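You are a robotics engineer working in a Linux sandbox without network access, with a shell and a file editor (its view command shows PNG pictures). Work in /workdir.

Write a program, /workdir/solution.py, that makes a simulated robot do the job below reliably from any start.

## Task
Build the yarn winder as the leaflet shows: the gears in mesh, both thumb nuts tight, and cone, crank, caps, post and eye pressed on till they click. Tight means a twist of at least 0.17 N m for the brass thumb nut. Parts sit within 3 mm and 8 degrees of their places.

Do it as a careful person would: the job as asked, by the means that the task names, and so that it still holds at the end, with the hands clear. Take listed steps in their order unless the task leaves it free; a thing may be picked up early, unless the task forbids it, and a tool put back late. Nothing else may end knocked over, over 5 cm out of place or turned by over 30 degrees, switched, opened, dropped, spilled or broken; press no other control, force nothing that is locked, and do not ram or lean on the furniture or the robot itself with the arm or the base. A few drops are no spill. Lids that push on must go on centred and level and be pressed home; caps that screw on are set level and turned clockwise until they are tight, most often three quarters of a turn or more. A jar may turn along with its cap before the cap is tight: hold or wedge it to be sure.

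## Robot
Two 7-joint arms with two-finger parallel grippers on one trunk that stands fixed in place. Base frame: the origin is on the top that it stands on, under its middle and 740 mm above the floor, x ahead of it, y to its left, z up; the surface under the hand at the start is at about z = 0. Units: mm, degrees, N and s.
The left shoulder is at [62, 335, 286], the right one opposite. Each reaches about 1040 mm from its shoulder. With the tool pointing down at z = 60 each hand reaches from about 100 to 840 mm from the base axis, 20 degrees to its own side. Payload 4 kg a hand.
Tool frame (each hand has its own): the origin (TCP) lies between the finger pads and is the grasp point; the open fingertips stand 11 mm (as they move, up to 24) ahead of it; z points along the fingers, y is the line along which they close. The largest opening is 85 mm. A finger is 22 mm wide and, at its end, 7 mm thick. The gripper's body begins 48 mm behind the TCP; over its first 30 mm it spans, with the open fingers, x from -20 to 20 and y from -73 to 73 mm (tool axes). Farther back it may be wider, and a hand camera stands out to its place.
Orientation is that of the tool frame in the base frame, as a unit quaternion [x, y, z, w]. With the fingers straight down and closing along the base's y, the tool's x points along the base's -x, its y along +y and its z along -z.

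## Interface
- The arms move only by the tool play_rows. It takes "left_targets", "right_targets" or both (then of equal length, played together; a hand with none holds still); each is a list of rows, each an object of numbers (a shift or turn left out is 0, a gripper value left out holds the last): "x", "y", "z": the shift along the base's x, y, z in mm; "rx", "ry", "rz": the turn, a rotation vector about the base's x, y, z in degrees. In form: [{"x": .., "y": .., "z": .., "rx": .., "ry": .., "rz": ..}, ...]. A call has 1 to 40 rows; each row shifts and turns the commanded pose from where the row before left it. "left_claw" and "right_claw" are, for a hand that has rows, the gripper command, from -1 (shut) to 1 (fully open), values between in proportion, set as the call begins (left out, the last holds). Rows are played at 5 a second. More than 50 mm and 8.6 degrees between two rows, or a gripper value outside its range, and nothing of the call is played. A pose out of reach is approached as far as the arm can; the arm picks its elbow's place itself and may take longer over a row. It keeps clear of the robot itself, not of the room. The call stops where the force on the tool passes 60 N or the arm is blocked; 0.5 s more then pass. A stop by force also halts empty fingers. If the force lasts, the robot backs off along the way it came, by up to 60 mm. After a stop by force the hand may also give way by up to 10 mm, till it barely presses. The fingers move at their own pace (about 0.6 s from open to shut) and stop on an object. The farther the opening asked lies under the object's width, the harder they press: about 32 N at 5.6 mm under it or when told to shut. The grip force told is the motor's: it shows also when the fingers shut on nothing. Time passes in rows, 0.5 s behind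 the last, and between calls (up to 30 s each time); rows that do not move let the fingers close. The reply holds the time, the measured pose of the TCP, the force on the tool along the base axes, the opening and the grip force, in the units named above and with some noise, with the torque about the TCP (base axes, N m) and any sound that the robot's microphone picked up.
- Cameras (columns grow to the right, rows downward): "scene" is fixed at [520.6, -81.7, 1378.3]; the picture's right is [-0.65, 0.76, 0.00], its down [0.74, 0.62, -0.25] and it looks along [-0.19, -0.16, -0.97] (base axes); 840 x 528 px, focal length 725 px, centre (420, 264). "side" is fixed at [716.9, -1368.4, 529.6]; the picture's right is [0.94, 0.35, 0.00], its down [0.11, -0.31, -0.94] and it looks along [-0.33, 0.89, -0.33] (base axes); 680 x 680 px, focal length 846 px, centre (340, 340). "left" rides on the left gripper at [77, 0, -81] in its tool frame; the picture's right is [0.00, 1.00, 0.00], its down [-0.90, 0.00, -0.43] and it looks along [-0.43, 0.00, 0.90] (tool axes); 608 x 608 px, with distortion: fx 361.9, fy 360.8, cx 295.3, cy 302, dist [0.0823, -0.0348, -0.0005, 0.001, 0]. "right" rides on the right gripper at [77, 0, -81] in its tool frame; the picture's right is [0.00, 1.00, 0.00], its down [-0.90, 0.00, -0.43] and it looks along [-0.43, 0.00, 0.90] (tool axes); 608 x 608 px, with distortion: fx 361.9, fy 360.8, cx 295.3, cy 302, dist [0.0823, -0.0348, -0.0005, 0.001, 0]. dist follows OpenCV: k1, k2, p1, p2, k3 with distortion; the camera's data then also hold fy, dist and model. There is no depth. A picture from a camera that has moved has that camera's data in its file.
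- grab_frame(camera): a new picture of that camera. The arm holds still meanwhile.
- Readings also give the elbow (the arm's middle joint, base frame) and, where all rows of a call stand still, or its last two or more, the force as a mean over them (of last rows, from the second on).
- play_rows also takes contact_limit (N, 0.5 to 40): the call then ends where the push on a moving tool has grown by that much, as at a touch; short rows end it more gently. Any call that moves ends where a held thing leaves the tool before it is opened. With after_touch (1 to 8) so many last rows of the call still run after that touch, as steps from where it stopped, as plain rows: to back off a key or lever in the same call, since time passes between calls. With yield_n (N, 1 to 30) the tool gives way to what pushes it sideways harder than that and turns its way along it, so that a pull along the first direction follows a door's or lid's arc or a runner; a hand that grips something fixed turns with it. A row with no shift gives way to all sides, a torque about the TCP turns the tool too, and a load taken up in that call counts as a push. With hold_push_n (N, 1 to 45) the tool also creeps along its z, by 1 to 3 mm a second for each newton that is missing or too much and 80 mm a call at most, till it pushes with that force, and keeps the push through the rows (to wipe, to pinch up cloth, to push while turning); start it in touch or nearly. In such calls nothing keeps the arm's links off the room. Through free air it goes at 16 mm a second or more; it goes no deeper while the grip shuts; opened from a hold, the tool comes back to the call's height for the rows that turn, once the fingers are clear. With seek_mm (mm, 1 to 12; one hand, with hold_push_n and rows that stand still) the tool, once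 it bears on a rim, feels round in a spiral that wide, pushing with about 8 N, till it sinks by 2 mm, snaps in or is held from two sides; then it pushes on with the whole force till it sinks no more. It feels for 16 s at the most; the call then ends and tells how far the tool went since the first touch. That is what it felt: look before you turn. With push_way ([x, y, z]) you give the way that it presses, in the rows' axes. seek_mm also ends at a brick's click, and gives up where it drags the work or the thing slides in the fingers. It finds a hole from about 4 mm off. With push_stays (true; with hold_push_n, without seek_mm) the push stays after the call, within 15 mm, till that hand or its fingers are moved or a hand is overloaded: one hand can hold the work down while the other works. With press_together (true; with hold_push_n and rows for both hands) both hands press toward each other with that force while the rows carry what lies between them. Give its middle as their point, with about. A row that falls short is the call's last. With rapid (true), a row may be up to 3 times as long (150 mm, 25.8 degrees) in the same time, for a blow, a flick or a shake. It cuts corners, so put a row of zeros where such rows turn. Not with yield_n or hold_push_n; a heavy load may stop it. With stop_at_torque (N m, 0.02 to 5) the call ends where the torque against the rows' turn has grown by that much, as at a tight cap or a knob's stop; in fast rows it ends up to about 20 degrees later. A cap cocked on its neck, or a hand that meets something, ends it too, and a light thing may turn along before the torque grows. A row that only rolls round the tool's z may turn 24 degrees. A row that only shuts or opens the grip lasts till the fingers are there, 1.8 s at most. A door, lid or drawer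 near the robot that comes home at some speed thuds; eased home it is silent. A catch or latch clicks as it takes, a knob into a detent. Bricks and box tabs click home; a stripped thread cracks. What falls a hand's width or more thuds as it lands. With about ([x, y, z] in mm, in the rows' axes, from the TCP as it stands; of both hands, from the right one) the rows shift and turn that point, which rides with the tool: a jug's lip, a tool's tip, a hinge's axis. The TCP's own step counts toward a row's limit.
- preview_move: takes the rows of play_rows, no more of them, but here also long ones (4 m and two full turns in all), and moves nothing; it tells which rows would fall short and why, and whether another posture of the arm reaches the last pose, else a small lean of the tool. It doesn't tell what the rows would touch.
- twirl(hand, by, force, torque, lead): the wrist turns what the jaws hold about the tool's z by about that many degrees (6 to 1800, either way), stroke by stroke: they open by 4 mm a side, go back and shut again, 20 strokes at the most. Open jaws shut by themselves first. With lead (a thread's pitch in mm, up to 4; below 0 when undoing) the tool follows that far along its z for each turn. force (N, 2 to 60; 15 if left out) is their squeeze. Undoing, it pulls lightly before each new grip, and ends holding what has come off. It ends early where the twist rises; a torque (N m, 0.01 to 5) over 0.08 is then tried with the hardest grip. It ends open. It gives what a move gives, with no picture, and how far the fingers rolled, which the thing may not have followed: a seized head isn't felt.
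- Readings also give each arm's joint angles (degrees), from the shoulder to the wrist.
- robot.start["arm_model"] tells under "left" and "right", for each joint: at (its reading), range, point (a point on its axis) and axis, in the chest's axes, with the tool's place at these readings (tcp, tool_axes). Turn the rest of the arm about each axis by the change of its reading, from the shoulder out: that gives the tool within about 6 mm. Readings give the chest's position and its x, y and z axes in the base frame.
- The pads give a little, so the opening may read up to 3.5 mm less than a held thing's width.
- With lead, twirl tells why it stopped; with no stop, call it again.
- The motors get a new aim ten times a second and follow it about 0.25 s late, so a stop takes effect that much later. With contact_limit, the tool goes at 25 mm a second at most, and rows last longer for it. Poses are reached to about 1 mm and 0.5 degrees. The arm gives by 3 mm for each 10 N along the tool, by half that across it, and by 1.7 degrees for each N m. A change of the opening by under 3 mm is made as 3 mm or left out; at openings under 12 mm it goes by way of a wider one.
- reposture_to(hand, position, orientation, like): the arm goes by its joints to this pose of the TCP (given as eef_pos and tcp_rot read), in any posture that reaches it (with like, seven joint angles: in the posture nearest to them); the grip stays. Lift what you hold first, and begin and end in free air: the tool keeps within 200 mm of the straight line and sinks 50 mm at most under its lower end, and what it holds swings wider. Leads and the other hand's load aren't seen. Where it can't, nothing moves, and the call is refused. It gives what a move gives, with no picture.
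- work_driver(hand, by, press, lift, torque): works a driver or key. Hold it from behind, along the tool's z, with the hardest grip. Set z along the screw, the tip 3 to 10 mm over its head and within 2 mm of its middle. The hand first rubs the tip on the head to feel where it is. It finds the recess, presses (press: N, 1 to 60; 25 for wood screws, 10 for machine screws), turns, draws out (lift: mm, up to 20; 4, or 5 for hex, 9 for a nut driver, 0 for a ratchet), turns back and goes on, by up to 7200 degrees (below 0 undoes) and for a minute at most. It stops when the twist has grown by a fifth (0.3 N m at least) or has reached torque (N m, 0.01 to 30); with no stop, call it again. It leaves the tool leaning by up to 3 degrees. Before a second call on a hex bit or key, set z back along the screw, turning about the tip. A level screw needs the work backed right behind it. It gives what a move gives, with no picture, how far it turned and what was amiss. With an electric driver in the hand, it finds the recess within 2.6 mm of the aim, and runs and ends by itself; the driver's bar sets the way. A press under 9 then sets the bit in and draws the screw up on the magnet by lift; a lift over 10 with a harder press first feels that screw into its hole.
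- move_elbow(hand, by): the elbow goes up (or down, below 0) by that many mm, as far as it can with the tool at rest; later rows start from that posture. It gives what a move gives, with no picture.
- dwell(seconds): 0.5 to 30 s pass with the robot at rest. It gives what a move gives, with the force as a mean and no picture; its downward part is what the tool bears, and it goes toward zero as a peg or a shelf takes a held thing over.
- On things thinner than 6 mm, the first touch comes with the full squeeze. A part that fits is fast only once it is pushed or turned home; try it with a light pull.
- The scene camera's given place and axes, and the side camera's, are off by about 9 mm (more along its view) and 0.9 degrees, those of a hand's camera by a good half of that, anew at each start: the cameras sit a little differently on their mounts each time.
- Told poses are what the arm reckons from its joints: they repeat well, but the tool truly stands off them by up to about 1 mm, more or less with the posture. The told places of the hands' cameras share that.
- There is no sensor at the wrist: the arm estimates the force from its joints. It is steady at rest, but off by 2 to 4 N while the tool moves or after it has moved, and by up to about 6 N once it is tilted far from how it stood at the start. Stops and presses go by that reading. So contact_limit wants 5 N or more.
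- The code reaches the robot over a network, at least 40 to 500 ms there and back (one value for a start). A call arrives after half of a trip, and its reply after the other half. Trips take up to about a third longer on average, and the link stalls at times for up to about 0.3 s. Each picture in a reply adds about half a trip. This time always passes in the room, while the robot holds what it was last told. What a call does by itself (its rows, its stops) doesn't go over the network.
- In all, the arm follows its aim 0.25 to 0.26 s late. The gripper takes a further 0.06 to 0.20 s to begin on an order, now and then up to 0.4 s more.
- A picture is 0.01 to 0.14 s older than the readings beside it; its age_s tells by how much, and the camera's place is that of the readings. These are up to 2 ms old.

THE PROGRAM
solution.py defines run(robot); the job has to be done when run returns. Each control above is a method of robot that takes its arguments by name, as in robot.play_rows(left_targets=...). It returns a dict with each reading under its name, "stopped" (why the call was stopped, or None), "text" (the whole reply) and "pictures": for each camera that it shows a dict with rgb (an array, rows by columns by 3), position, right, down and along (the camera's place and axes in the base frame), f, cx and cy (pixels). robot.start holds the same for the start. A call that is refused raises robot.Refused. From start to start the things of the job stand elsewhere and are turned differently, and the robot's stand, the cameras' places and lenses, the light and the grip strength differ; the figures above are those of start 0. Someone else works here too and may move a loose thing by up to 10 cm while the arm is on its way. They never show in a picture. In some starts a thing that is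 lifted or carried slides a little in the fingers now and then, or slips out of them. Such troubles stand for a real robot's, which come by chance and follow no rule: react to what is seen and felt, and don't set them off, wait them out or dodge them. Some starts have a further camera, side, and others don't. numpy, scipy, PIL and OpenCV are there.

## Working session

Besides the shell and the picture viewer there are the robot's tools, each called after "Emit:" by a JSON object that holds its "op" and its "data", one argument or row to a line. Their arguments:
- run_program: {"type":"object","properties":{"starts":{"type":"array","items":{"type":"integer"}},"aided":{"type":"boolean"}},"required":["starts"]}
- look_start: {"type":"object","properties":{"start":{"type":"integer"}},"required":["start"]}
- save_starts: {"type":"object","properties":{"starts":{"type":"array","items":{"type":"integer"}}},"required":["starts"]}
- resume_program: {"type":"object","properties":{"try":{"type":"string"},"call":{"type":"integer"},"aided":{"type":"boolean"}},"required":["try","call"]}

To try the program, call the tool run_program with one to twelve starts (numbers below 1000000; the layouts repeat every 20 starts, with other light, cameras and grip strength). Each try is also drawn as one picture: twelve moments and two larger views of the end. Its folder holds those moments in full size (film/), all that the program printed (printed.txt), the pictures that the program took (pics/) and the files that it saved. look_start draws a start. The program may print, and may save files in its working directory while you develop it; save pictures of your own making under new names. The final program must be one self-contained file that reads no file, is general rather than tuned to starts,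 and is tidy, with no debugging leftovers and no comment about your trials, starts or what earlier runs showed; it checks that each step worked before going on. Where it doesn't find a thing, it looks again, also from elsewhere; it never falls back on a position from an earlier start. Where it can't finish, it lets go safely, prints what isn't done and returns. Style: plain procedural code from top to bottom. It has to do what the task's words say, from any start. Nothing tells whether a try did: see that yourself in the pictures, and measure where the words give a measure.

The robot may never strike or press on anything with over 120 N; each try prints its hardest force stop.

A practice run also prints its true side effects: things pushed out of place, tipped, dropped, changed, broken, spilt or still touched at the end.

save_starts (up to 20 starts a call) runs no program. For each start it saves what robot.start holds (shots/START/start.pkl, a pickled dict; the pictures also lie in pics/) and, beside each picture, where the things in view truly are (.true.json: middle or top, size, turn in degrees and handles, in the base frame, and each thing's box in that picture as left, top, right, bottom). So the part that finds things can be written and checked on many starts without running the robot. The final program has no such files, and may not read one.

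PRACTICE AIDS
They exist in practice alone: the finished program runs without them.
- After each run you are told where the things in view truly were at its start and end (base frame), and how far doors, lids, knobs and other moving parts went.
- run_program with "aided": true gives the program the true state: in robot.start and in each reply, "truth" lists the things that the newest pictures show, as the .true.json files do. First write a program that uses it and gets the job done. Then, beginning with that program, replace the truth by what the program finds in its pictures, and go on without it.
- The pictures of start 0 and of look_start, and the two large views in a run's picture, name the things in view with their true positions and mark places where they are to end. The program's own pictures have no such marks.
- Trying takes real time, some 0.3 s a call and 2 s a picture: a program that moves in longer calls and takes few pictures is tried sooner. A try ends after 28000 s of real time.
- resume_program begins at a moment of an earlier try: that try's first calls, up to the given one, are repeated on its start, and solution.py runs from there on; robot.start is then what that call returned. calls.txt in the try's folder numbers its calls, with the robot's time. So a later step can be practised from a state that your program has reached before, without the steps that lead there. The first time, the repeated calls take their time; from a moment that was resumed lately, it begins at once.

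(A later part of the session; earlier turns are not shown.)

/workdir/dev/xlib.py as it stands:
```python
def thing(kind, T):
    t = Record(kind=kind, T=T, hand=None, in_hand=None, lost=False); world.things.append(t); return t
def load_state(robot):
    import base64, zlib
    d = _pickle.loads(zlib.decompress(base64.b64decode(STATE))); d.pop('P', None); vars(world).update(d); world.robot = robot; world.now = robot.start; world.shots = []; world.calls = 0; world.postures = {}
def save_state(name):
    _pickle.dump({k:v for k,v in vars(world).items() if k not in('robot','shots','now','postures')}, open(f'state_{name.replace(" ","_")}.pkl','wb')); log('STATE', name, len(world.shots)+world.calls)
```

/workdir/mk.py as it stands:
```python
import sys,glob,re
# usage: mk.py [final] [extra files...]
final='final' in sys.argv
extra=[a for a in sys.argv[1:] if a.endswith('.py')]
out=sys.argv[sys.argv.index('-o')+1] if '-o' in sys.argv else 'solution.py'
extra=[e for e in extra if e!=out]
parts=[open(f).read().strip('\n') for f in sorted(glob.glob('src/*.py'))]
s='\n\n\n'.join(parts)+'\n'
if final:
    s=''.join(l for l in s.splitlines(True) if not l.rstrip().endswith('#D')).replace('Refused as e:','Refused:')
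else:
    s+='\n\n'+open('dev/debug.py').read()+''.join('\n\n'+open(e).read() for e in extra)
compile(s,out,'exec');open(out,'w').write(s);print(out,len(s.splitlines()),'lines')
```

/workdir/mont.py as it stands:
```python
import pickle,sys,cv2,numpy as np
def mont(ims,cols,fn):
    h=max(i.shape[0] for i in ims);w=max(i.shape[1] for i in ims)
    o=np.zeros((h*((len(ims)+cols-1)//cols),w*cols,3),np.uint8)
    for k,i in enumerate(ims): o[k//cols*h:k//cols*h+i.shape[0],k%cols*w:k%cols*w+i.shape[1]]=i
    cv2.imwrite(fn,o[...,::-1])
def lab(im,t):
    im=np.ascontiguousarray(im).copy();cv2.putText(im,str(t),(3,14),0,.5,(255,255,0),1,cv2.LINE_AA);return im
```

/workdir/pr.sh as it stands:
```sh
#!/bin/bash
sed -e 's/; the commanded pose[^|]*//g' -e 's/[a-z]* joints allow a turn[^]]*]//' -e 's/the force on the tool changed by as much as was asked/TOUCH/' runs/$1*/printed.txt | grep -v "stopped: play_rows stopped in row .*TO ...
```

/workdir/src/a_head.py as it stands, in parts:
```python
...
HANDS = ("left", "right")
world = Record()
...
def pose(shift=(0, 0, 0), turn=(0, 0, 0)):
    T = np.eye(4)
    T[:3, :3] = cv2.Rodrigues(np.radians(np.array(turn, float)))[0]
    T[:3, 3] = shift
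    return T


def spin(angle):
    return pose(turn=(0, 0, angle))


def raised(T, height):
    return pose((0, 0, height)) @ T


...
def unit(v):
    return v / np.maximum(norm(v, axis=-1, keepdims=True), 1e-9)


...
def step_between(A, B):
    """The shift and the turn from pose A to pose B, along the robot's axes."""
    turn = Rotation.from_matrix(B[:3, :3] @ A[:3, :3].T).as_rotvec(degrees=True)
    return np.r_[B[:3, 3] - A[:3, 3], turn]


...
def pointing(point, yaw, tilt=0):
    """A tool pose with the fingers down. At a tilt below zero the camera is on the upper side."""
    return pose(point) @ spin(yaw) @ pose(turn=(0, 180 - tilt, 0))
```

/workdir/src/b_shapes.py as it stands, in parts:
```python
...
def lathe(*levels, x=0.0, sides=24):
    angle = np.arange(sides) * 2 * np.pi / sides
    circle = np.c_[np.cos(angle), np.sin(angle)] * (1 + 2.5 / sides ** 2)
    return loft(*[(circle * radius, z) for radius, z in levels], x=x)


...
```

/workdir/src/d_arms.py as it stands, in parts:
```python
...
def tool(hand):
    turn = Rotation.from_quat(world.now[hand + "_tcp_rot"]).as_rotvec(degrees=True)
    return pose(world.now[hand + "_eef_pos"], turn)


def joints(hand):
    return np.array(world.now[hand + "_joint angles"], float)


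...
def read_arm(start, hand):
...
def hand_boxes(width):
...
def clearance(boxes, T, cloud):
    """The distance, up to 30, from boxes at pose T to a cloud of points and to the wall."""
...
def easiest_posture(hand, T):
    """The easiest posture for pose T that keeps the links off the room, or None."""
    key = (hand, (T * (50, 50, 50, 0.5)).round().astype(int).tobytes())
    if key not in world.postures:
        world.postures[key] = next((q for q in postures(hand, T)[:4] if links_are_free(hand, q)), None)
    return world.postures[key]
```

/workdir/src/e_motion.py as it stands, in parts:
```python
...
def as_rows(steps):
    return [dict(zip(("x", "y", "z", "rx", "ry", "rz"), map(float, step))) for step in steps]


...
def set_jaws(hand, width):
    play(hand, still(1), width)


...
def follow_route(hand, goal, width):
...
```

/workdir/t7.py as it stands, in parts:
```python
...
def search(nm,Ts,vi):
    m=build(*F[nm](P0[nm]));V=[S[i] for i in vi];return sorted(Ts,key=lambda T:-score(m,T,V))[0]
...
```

View /workdir/v/a.png

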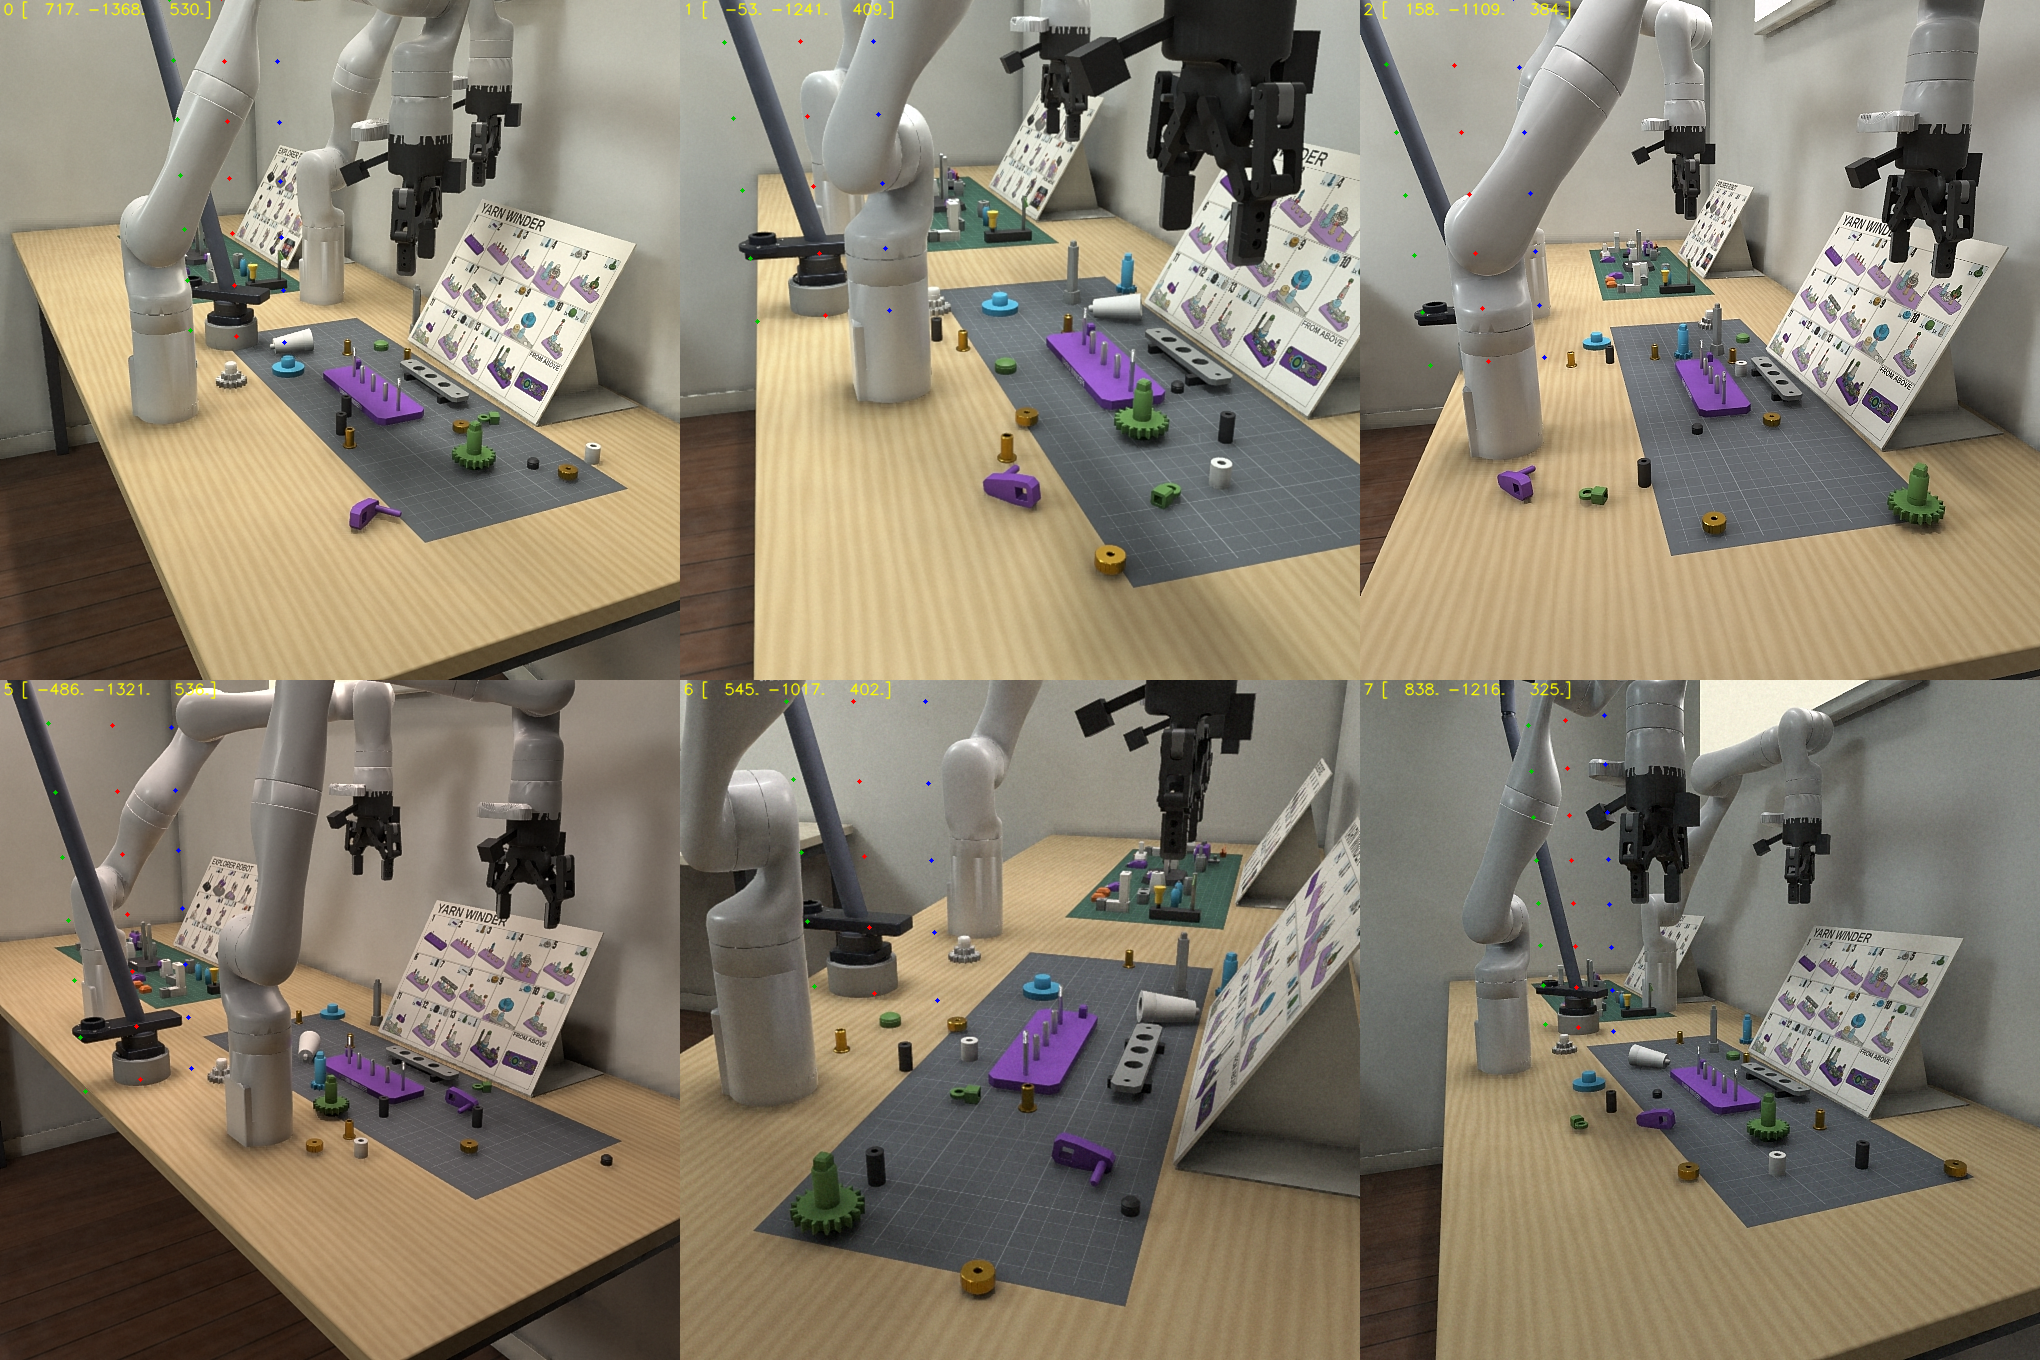

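```bash
cd /workdir && cat > dev/exp4.py <<'EOF'
import re
def body_cloud():
    pts=[lathe(*[(50,z) for z in range(0,46,5)],sides=48).reshape(-1,3), lathe(*[(36,z) for z in range(45,90,5)]).reshape(-1,3)]
    pts.append(np.array([(x,y,z) for x in range(-120,81,5) for y in range(-28,29,7) for z in (88,98,108)],float))
    pts+= [lathe((18,z),x=-.3*(z-100),sides=12).reshape(-1,3) for z in range(110,900,8)]
    return np.vstack(pts)
def run(robot):
    world.robot=robot; world.now=robot.start; world.calls=0; world.shots=[]; world.things=[]; world.clicks=0; world.wall=np.array([-1,0,0,5000.]); world.postures={}
    world.arms={h:read_arm(robot.start,h) for h in HANDS}; pole=body_cloud(); world.fixtures=pole
    feet={h:lathe(*[(46,z) for z in range(0,300,6)],sides=36).reshape(-1,3)+(*world.arms[h].shoulder[:2],0) for h in HANDS}
    hand='right'
    print('parked', follow_route('left', pose(world.arms['left'].shoulder*(1,1,0))@spin(100)@pointing((340,0,330),180), None), joints('left'))
    for width in (30,):
      set_jaws(hand,width)
      for name,a,b,zs in (('pole front',(260,0),(0,0),(20,100,200,330)),('pole side',(20,-180+20),(20,0),()),('pole diag',(220,-130),(0,0),(20,)),('other foot',(270,190),(62,335),(20,)),('own foot',(330,-335),(62,-335),(20,)),('own foot2',(200,-110),(62,-335),(20,))):
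        for z in zs:
          for yaw in (0,45,90,135,180,270):
            A=pointing((*a,z),yaw); d=unit(np.r_[np.subtract(b,a),0])*6
            top=raised(A,300-z); s0=step_between(tool(hand),top)
            steps=[s0,step_between(top,A)]+[np.r_[d,0,0,0]]*36
            t=robot.preview_move(right_targets=as_rows(steps))['text']
            m=re.search(r'\(row (\d+): ([^;]*); short by ([\d.]+)',t)
            if not m: print(name,z,yaw,'free'); continue
            r=int(m[1]); T=pose(d*max(r-3,0))@A; B=hand_boxes(width)
            print(name,z,yaw,'row',r,m[2],m[3],'last ok',T[:2,3].round(),'clear pole %.0f own %.0f other %.0f'%tuple(clearance(B,T,c) for c in (pole,feet[hand],feet['left'])),'mine',easiest_posture(hand,T) is not None)
EOF
python3 mk.py dev/xlib.py dev/exp4.py
```

```text
solution.py 1241 lines
```

Emit:
{"op": "run_program", "data": {
  "starts": [3],
  "aided": true
}}

```text
start 3: the program ran to its end; ended at 29 s after 52 calls; force stops 0; side effects: none; picture: runs/017_start3/film.png
truly, at the start (base frame, mm): brass bush middle [447.0, 6.0, 14.0], turned 105.0 degrees; brass bush middle [332.0, 182.0, 14.0], turned 28.0 degrees; brass bush middle [222.0, 84.0, 14.0], turned -12.0 degrees; blue pinion middle [464.0, 102.0, 33.0], turned 129.0 degrees; white double gear middle [157.0, 109.0, 19.0], turned 161.0 degrees; green drive gear middle [346.0, -354.0, 33.0], turned -4.0 degrees; black spacer middle [175.0, -10.0, 16.0], turned -176.0 degrees; black spacer middle [339.0, -452.0, 16.0], turned -48.0 degrees; grey bridge plate middle [486.0, -115.0, 16.0], turned -90.0 degrees; white crank grip middle [202.0, -174.0, 12.0], turned -114.0 degrees; blue platter middle [410.0, 222.0, 14.0], turned -130.0 degrees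; brass thumb nut middle [501.0, -447.0, 7.0], turned -179.0 degrees; brass thumb nut middle [437.0, -289.0, 7.0], turned 140.0 degrees; purple crank middle [600.0, -381.0, 12.0], turned -45.0 degrees; black end cap middle [431.0, -447.0, 7.0], turned 44.0 degrees; white yarn cone middle [575.0, 181.0, 17.0], turned -178.0 degrees
truly, at the end (base frame, mm): brass bush middle [447.0, 6.0, 14.0], turned 105.0 degrees; brass bush middle [332.0, 182.0, 14.0], turned 28.0 degrees; brass bush middle [222.0, 84.0, 14.0], turned -12.0 degrees; blue pinion middle [464.0, 102.0, 33.0], turned 129.0 degrees; white double gear middle [157.0, 109.0, 19.0], turned 161.0 degrees; green drive gear middle [346.0, -354.0, 33.0], turned -4.0 degrees; black spacer middle [175.0, -10.0, 16.0], turned -176.0 degrees; black spacer middle [339.0, -452.0, 16.0], turned -48.0 degrees; grey bridge plate middle [486.0, -115.0, 16.0], turned -90.0 degrees; white crank grip middle [202.0, -174.0, 12.0], turned -114.0 degrees; blue platter middle [410.0, 222.0, 14.0], turned -130.0 degrees; brass thumb nut middle [501.0, -447.0, 7.0], turned -179.0 degrees; brass thumb nut middle [437.0, -289.0, 7.0], turned 140.0 degrees; purple crank middle [600.0, -381.0, 12.0], turned -45.0 degrees; black end cap middle [431.0, -447.0, 7.0], turned 44.0 degrees; white yarn cone middle [575.0, 181.0, 17.0], turned -178.0 degrees
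le 30 own 30 other 30 mine True
pole diag 20 270 row 29 the arm would meet the robot's body 8.0 last ok [ 86. -51.] clear pole 0 own 30 other 30 mine True
other foot 20 0 row 22 the arm would meet the robot's body 5.0 last ok [176. 255.] clear pole 30 own 30 other 7 mine True
other foot 20 45 row 25 the arm would meet the robot's body 8.0 last ok [162. 265.] clear pole 30 own 30 other 6 mine True
other foot 20 90 row 27 the arm would meet the other arm 7.0 last ok [152. 272.] clear pole 30 own 30 other 2 mine True
other foot 20 135 row 1 joint 6, 7 at its end (1 is at the shoulder) 107.0 last ok [270. 190.] clear pole 30 own 30 other 30 mine True
other foot 20 180 row 1 joint 6, 7 at its end (1 is at the shoulder) 211.0 last ok [270. 190.] clear pole 30 own 30 other 30 mine True
other foot 20 270 row 25 the arm would meet the robot's body 8.0 last ok [162. 265.] clear pole 30 own 30 other 10 mine True
own foot 20 0 row 10 joint 4 at its end (1 is at the shoulder) 7.0 last ok [ 288. -335.] clear pole 30 own 30 other 30 mine False
own foot 20 45 row 10 joint 4 at its end (1 is at the shoulder) 7.0 last ok [ 288. -335.] clear pole 30 own 30 other 30 mine False
own foot 20 90 row 1 joint 6, 7 at its end (1 is at the shoulder) 13.0 last ok [ 330. -335.] clear pole 30 own 30 other 30 mine True
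own foot 20 135 row 1 joint 6, 7 at its end (1 is at the shoulder) 61.0 last ok [ 330. -335.] clear pole 30 own 30 other 30 mine True
own foot 20 180 row 1 joint 6, 7 at its end (1 is at the shoulder) 84.0 last ok [ 330. -335.] clear pole 30 own 30 other 30 mine True
own foot 20 270 row 9 joint 4 at its end (1 is at the shoulder) 5.0 last ok [ 294. -335.] clear pole 30 own 30 other 30 mine False
own foot2 20 0 row 7 joint 4 at its end (1 is at the shoulder) 3.0 last ok [ 187. -130.] clear pole 30 own 30 other 30 mine False
own foot2 20 45 row 8 joint 4 at its end (1 is at the shoulder) 6.0 last ok [ 184. -136.] clear pole 30 own 30 other 30 mine False
own foot2 20 90 row 8 joint 4 at its end (1 is at the shoulder) 5.0 last ok [ 184. -136.] clear pole 30 own 30 other 30 mine False
own foot2 20 135 row 8 joint 4 at its end (1 is at the shoulder) 5.0 last ok [ 184. -136.] clear pole 30 own 30 other 30 mine False
own foot2 20 180 row 1 joint 6, 7 at its end (1 is at the shoulder) 106.0 last ok [ 200. -110.] clear pole 30 own 30 other 30 mine True
own foot2 20 270 row 7 joint 4 at its end (1 is at the shoulder) 4.0 last ok [ 187. -130.] clear pole 30 own 30 other 30 mine False
```

```bash
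cd /workdir && ./pr.sh 017 | head -38
```

```text
parked True [-64.9   4.4  38.8  98.6  -2.9  78.1   4.4]
pole front 20 0 row 28 the arm would meet the robot's body 6.0 last ok [110.   0.] clear pole 0 own 30 other 30 mine True
pole front 20 45 row 31 the arm would meet the robot's body 5.0 last ok [92.  0.] clear pole 0 own 30 other 30 mine True
pole front 20 90 row 29 the arm would meet the robot's body 3.0 last ok [104.   0.] clear pole 0 own 30 other 30 mine True
pole front 20 135 row 1 joint 6, 7 at its end (1 is at the shoulder) 40.0 last ok [260.   0.] clear pole 30 own 30 other 30 mine True
pole front 20 180 row 1 joint 6, 7 at its end (1 is at the shoulder) 140.0 last ok [260.   0.] clear pole 30 own 30 other 30 mine True
pole front 20 270 row 29 the arm would meet the robot's body 3.0 last ok [104.   0.] clear pole 0 own 30 other 30 mine True
pole front 100 0 row 31 the arm would meet the robot's body 4.0 last ok [92.  0.] clear pole 0 own 30 other 30 mine True
pole front 100 45 row 37 the arm would meet the robot's body 7.0 last ok [56.  0.] clear pole 0 own 30 other 30 mine True
pole front 100 90 row 35 the arm would meet the robot's body 6.0 last ok [68.  0.] clear pole 0 own 30 other 30 mine True
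pole front 100 135 row 1 joint 6, 7 at its end (1 is at the shoulder) 40.0 last ok [260.   0.] clear pole 30 own 30 other 30 mine True
pole front 100 180 row 1 joint 6, 7 at its end (1 is at the shoulder) 140.0 last ok [260.   0.] clear pole 30 own 30 other 30 mine True
pole front 100 270 row 35 the arm would meet the robot's body 6.0 last ok [68.  0.] clear pole 0 own 30 other 30 mine True
pole front 200 0 row 35 the arm would meet the robot's body 3.0 last ok [68.  0.] clear pole 3 own 30 other 30 mine True
pole front 200 45 free
pole front 200 90 free
pole front 200 135 row 1 joint 6, 7 at its end (1 is at the shoulder) 40.0 last ok [260.   0.] clear pole 30 own 30 other 30 mine True
pole front 200 180 row 1 joint 6, 7 at its end (1 is at the shoulder) 140.0 last ok [260.   0.] clear pole 30 own 30 other 30 mine True
pole front 200 270 free
pole front 330 0 free
pole front 330 45 free
pole front 330 90 free
pole front 330 135 row 1 joint 6, 7 at its end (1 is at the shoulder) 40.0 last ok [260.   0.] clear pole 30 own 30 other 30 mine True
pole front 330 180 row 1 joint 6, 7 at its end (1 is at the shoulder) 140.0 last ok [260.   0.] clear pole 30 own 30 other 30 mine True
pole front 330 270 free
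pole diag 20 0 row 31 the arm would meet the robot's body 8.0 last ok [ 75. -45.] clear pole 0 own 30 other 30 mine True
pole diag 20 45 row 28 the arm would meet the robot's body 5.0 last ok [ 91. -54.] clear pole 0 own 30 other 30 mine True
pole diag 20 90 row 29 the arm would meet the robot's body 8.0 last ok [ 86. -51.] clear pole 0 own 30 other 30 mine True
pole diag 20 135 row 32 the arm would meet the robot's body 7.0 last ok [ 70. -41.] clear pole 0 own 30 other 30 mine True
pole diag 20 180 row 1 joint 6, 7 at its end (1 is at the shoulder) 109.0 last ok [ 220. -130.] clear pole 30 own 30 other 30 mine True
pole diag 20 270 row 29 the arm would meet the robot's body 8.0 last ok [ 86. -51.] clear pole 0 own 30 other 30 mine True
other foot 20 0 row 22 the arm would meet the robot's body 5.0 last ok [176. 255.] clear pole 30 own 30 other 7 mine True
other foot 20 45 row 25 the arm would meet the robot's body 8.0 last ok [162. 265.] clear pole 30 own 30 other 6 mine True
other foot 20 90 row 27 the arm would meet the other arm 7.0 last ok [152. 272.] clear pole 30 own 30 other 2 mine True
other foot 20 135 row 1 joint 6, 7 at its end (1 is at the shoulder) 107.0 last ok [270. 190.] clear pole 30 own 30 other 30 mine True
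other foot 20 180 row 1 joint 6, 7 at its end (1 is at the shoulder) 211.0 last ok [270. 190.] clear pole 30 own 30 other 30 mine True
other foot 20 270 row 25 the arm would meet the robot's body 8.0 last ok [162. 265.] clear pole 30 own 30 other 10 mine True
own foot 20 0 row 10 joint 4 at its end (1 is at the shoulder) 7.0 last ok [ 288. -335.] clear pole 30 own 30 other 30 mine False
```

```bash
cd /workdir && python3 - <<'EOF'
import cv2,numpy as np
from mont import *
ims=[lab(cv2.imread(f'shots/{s}/pics/000_scene.png')[...,::-1].copy(),str(s)) for s in (10,8,5,7,13,16)]
mont(ims,2,'v/a.png')
EOF
```

```text
(no output)
```

View /workdir/v/a.png

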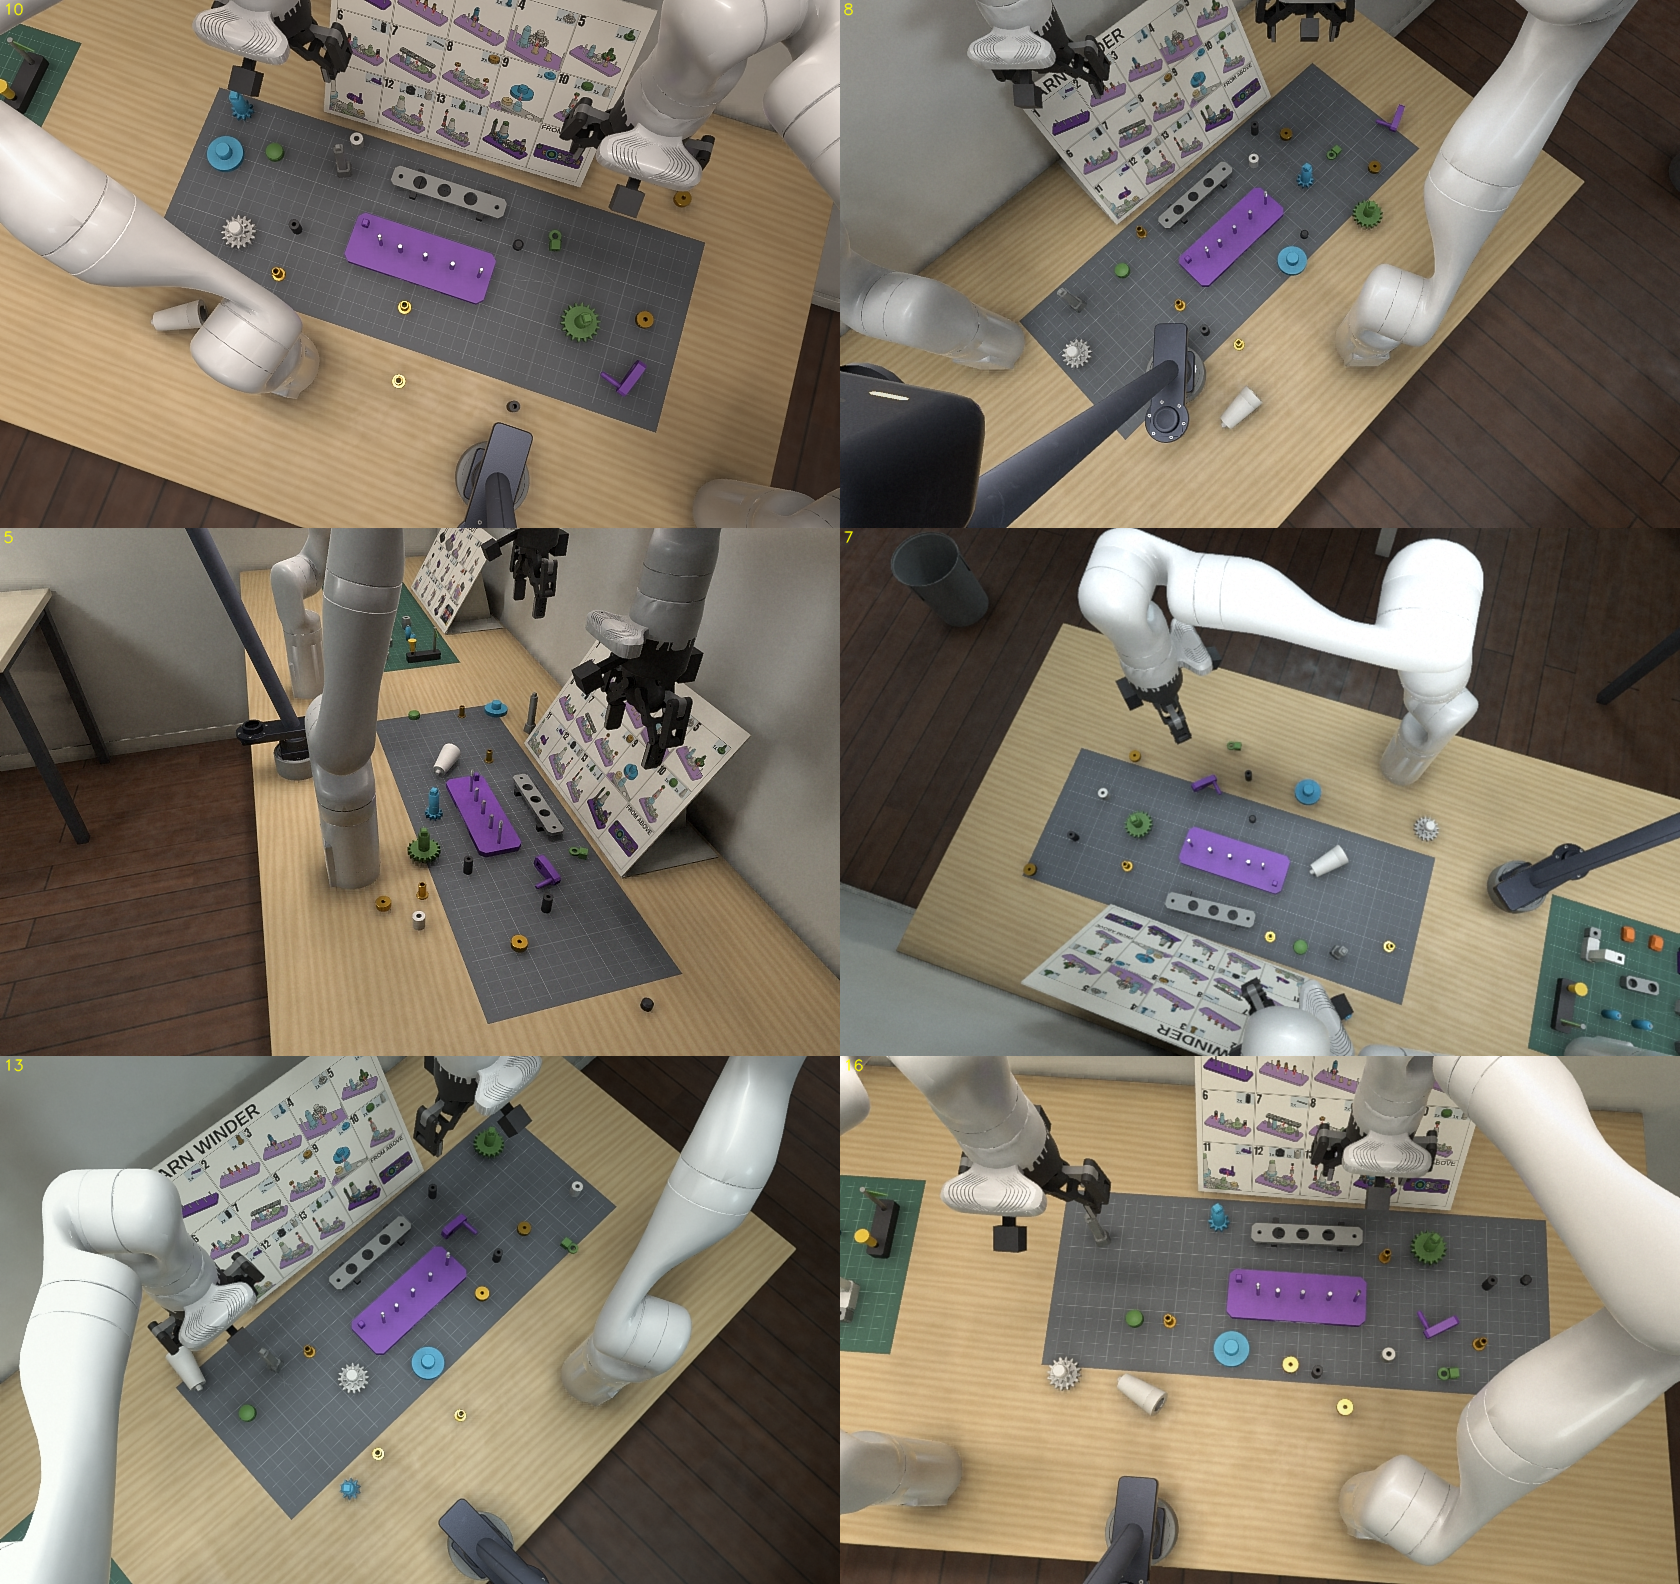

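Emit:
{"op": "save_starts", "data": {
  "starts": [20,21,22,23,24,25,26,27,28,29,30,31,32,33,34,35,36,37,38,39]
}}

```text
shots/20: start.pkl, pics/000_scene.true.json, pics/000_right.true.json, pics/000_left.true.json, pics/000_side.true.json
shots/21: start.pkl, pics/000_scene.true.json, pics/000_right.true.json, pics/000_left.true.json, pics/000_side.true.json
shots/22: start.pkl, pics/000_scene.true.json, pics/000_right.true.json, pics/000_left.true.json, pics/000_side.true.json
shots/23: start.pkl, pics/000_scene.true.json, pics/000_right.true.json, pics/000_left.true.json, pics/000_side.true.json
shots/24: start.pkl, pics/000_scene.true.json, pics/000_right.true.json, pics/000_left.true.json, pics/000_side.true.json
shots/25: start.pkl, pics/000_scene.true.json, pics/000_right.true.json, pics/000_left.true.json, pics/000_side.true.json
shots/26: start.pkl, pics/000_scene.true.json, pics/000_right.true.json, pics/000_left.true.json, pics/000_side.true.json
shots/27: start.pkl, pics/000_scene.true.json, pics/000_right.true.json, pics/000_left.true.json, pics/000_side.true.json
shots/28: start.pkl, pics/000_scene.true.json, pics/000_right.true.json, pics/000_left.true.json, pics/000_side.true.json
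shots/29: start.pkl, pics/000_scene.true.json, pics/000_right.true.json, pics/000_left.true.json, pics/000_side.true.json
shots/30: start.pkl, pics/000_scene.true.json, pics/000_right.true.json, pics/000_left.true.json, pics/000_side.true.json
shots/31: start.pkl, pics/000_scene.true.json, pics/000_right.true.json, pics/000_left.true.json, pics/000_side.true.json
shots/32: start.pkl, pics/000_scene.true.json, pics/000_right.true.json, pics/000_left.true.json, pics/000_side.true.json
shots/33: start.pkl, pics/000_scene.true.json, pics/000_right.true.json, pics/000_left.true.json, pics/000_side.true.json
shots/34: start.pkl, pics/000_scene.true.json, pics/000_right.true.json, pics/000_left.true.json, pics/000_side.true.json
shots/35: start.pkl, pics/000_scene.true.json, pics/000_right.true.json, pics/000_left.true.json, pics/000_side.true.json
shots/36: start.pkl, pics/000_scene.true.json, pics/000_right.true.json, pics/000_left.true.json, pics/000_side.true.json
shots/37: start.pkl, pics/000_scene.true.json, pics/000_right.true.json, pics/000_left.true.json, pics/000_side.true.json
shots/38: start.pkl, pics/000_scene.true.json, pics/000_right.true.json, pics/000_left.true.json, pics/000_side.true.json
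shots/39: start.pkl, pics/000_scene.true.json, pics/000_right.true.json, pics/000_left.true.json, pics/000_side.true.json
```

```bash
cd /workdir
sed -n 1,30p dev/exp1.py; cat dev/x0.py | head -60
```

```text
def run(robot):
    P = setup3(robot)
    try:
        for n, x, off in (('b1',-31,(0,0)),('b2',8,(0,0)),('b3',50,(0,0))):
            t = P[n]; xpick(t, 'left', 90, 8, 12.6); seat = pose((x,0,14))
            xinsert(t, seat, 180, 30, 12.6, off=off); xrelease(t, seat, 12.6)
        for n, h, x, tipz in (('pinion','left',-31,35),('double','left',8,23),('gear','right',50,35)):
            t = P[n]; y0 = heading(t.T[:3,0]); xpick(t, h, lambda: heading(t.T[:3,0]) + (0 if n!='gear' else 180), tipz, 20); seat = pose((x,0,16.5))@spin(180 if n!='gear' else 180)
            xinsert(t, seat, 180, 27.5, 20, round_=False); xrelease(t, seat, 20)
            v = photograph(h); T0 = t.T; t.T, s = fit_pose(t.kind, t.T, [v], (1,1,1,0,0,8), others=rest(t)); log('  check', rel(t,seat), s); keep('done_'+n, v, t.T[:3,3], 200, 2)
        for n, x in (('s1',-62),('s2',92)):
            t = P[n]; xpick(t, 'right', 180, 14, 16); seat = pose((x,0,14))
            xinsert(t, seat, 180 if x>0 else 0, 52, 16); xrelease(t, seat, 16)
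        t = P['bridge']; xpick(t, 'right', lambda: heading(t.T[:3,0]), -3, 32); seat = pose((15,0,46))
        xinsert(t, seat, 0, 36, 32, round_=False); xrelease(t, seat, 32)
        v = photograph('right'); keep('done_bridge', v, t.T[:3,3], 300, 1.5)
        save_state('bridge', P)
        h = 'right'
        t = P['n2']; xpick(t, h, 180, 3, 25); seat = pose((92,0,54))
        goal = xalign(t, seat, 180+38, 22)
        go_straight(h, goal(14.5)); log('  hover', rel(t,seat), readings(h))
        go_straight(h, goal(-2), pace=4, contact_limit=7); log('  down', rel(t,seat), readings(h), said())
        save_state('nut', P)
        play(h, still(3), hold_push_n=6, seek_mm=2); log('  seek', rel(t,seat), readings(h), said())
        for i in range(8):
            roll(h, -76, 6, hold_push_n=4, stop_at_torque=.25); log('  turn', rel(t,seat), readings(h), said())
            set_jaws(h, 33); roll(h, 76); set_jaws(h, 0); log('  regrip', rel(t,seat), readings(h), said())
        v = photograph(h); keep('nut', v, t.T[:3,3], 200, 2)
    finally:
        dump_shots()
import numpy as np, time, pickle
from scipy.spatial.transform import Rotation as Rot
D=Rot.from_quat([0,1,0,0])
def ori(yaw,tilt=0):
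    return Rot.from_euler('z',yaw,degrees=True)*Rot.from_euler('y',-tilt,degrees=True)*D
class X:
    def __init__(s,robot):
        s.robot=robot;s.r=robot.start;s.shots=[];load_arms(s.r);s.verbose=0
    def pose(s,h): return np.array(s.r[h+'_eef_pos']),Rot.from_quat(s.r[h+'_tcp_rot'])
    def rows(s,h,p,R,step=40,astep=8):
        p0,R0=s.pose(h)
        d=np.array(p)-p0; w=(R*R0.inv()).as_rotvec(degrees=True)
        n=int(max(np.linalg.norm(d)/step,np.linalg.norm(w)/astep,0))+1
        return [dict(zip(('x','y','z','rx','ry','rz'),map(float,np.r_[d,w]/n)))]*n
    def go(s,h,p,R,claw=None,step=40,still=0,**k):
        kw={h+'_targets':s.rows(h,p,R,step)+[{}]*still}
        if claw is not None: kw[h+'_claw']=claw
        r=s.robot.play_rows(**kw,**k);s.r=r
        e=np.array(r[h+'_eef_pos'])-p
        if s.verbose or r['stopped'] or np.abs(e).max()>3: print(h,np.round(p,1),'err',np.round(e,1),round((Rot.from_quat(r[h+'_tcp_rot'])*R.inv()).magnitude()*57.3,2),r['stopped'],r[h+'_joint angles'],r[h+'_ft_force'],r[h+'_gripper_width'])
        return r
    def to(s,h,p,R):
        p=np.array(p,float)
        Q=postures(h,p,R.as_matrix());Q=Q[margin(h,Q)>3]
        if not len(Q): return None
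        pv=s.robot.preview_move(**{h+'_targets':s.rows(h,p,R)})
        if 'short' in pv['text']:
            if 'no clear' in pv['text']: print('PV',pv['text']);return None
            q=Q[np.argmax(np.minimum(margin(h,Q),40)+forward(h,Q)[0][:,3,2]*.2-np.abs(Q[:,[0,2,4]]).sum(1)*.1)]
            p0,R0=s.pose(h);s.go(h,[p0[0],p0[1],max(p0[2],230)],R0)
            try: s.r=s.robot.reposture_to(hand=h,position=[float(p[0]),float(p[1]),float(max(p[2],230))],orientation=list(map(float,R.as_quat())),like=list(map(float,q)))
            except s.robot.Refused as e: print('refused',e);return None
        return s.go(h,p,R)
    def shot(s,h,tag=''):
        g=s.robot.grab_frame(camera=h);r=s.r
        pic=dict(g['pictures'][h]);pic['tag']=tag;pic['hand']=h
        if h in('left','right'): pic['p']=r[h+'_eef_pos'];pic['q']=r[h+'_tcp_rot'];pic['w']=r[h+'_gripper_width']
        s.shots.append(pic);return pic
    def view(s,h,tgt,yaw,tilt,dist,up=20,tag=''):
        R=ori(yaw,tilt)
        cam=R.apply([77,0,-81]);al=R.apply([-.43,0,.9]);dn=R.apply([-.9,0,-.43])
        if s.to(h,np.array(tgt)-(al*dist-dn*up)-cam,R) is None: return print('skip',tag,yaw,tilt)
        s.r=s.robot.dwell(seconds=.5)
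        return s.shot(h,tag)
    def up(s,h,z=170):
        p,R=s.pose(h)
        if p[2]<z: s.go(h,[p[0],p[1],z],R)
    def save(s): pickle.dump(s.shots,open('shots.pkl','wb'))
```

```bash
cd /workdir && grep -l "purple\|calibrate=True" t*.py; cat t8.py 2>/dev/null | head -40; python3 - <<'EOF'
import cv2,numpy as np
from mont import *
ims=[lab(cv2.resize(cv2.imread(f'shots/{s}/pics/000_scene.png')[...,::-1].copy(),(560,352),interpolation=cv2.INTER_AREA),str(s)) for s in range(20,40)]
mont(ims,4,'v/a.png')
EOF
```

```text
exec(open('dev/vis0.py').read());exec(open('dev/shapes_dev.py').read())
from mont import *
np.set_printoptions(precision=2,suppress=True,linewidth=150)
R=pickle.load(open('runs/007_start3/shots.pkl','rb'))
c,T=pickle.load(open('cal3b.pkl','rb'));CAL.update(c)
T,par,e,obs=shape_fit(F['base'],P0['base'],[],T,[make_view(R[0])],[10,10,.1,0,0,3],[8,5,4,4,3,3,2],shift=1e-4)
print(T)
mont([cv2.resize(r['rgb'][170:560,330:620],None,fx=2,fy=2,interpolation=cv2.INTER_CUBIC) for r in R[2:]],3,'v/a.png')
```

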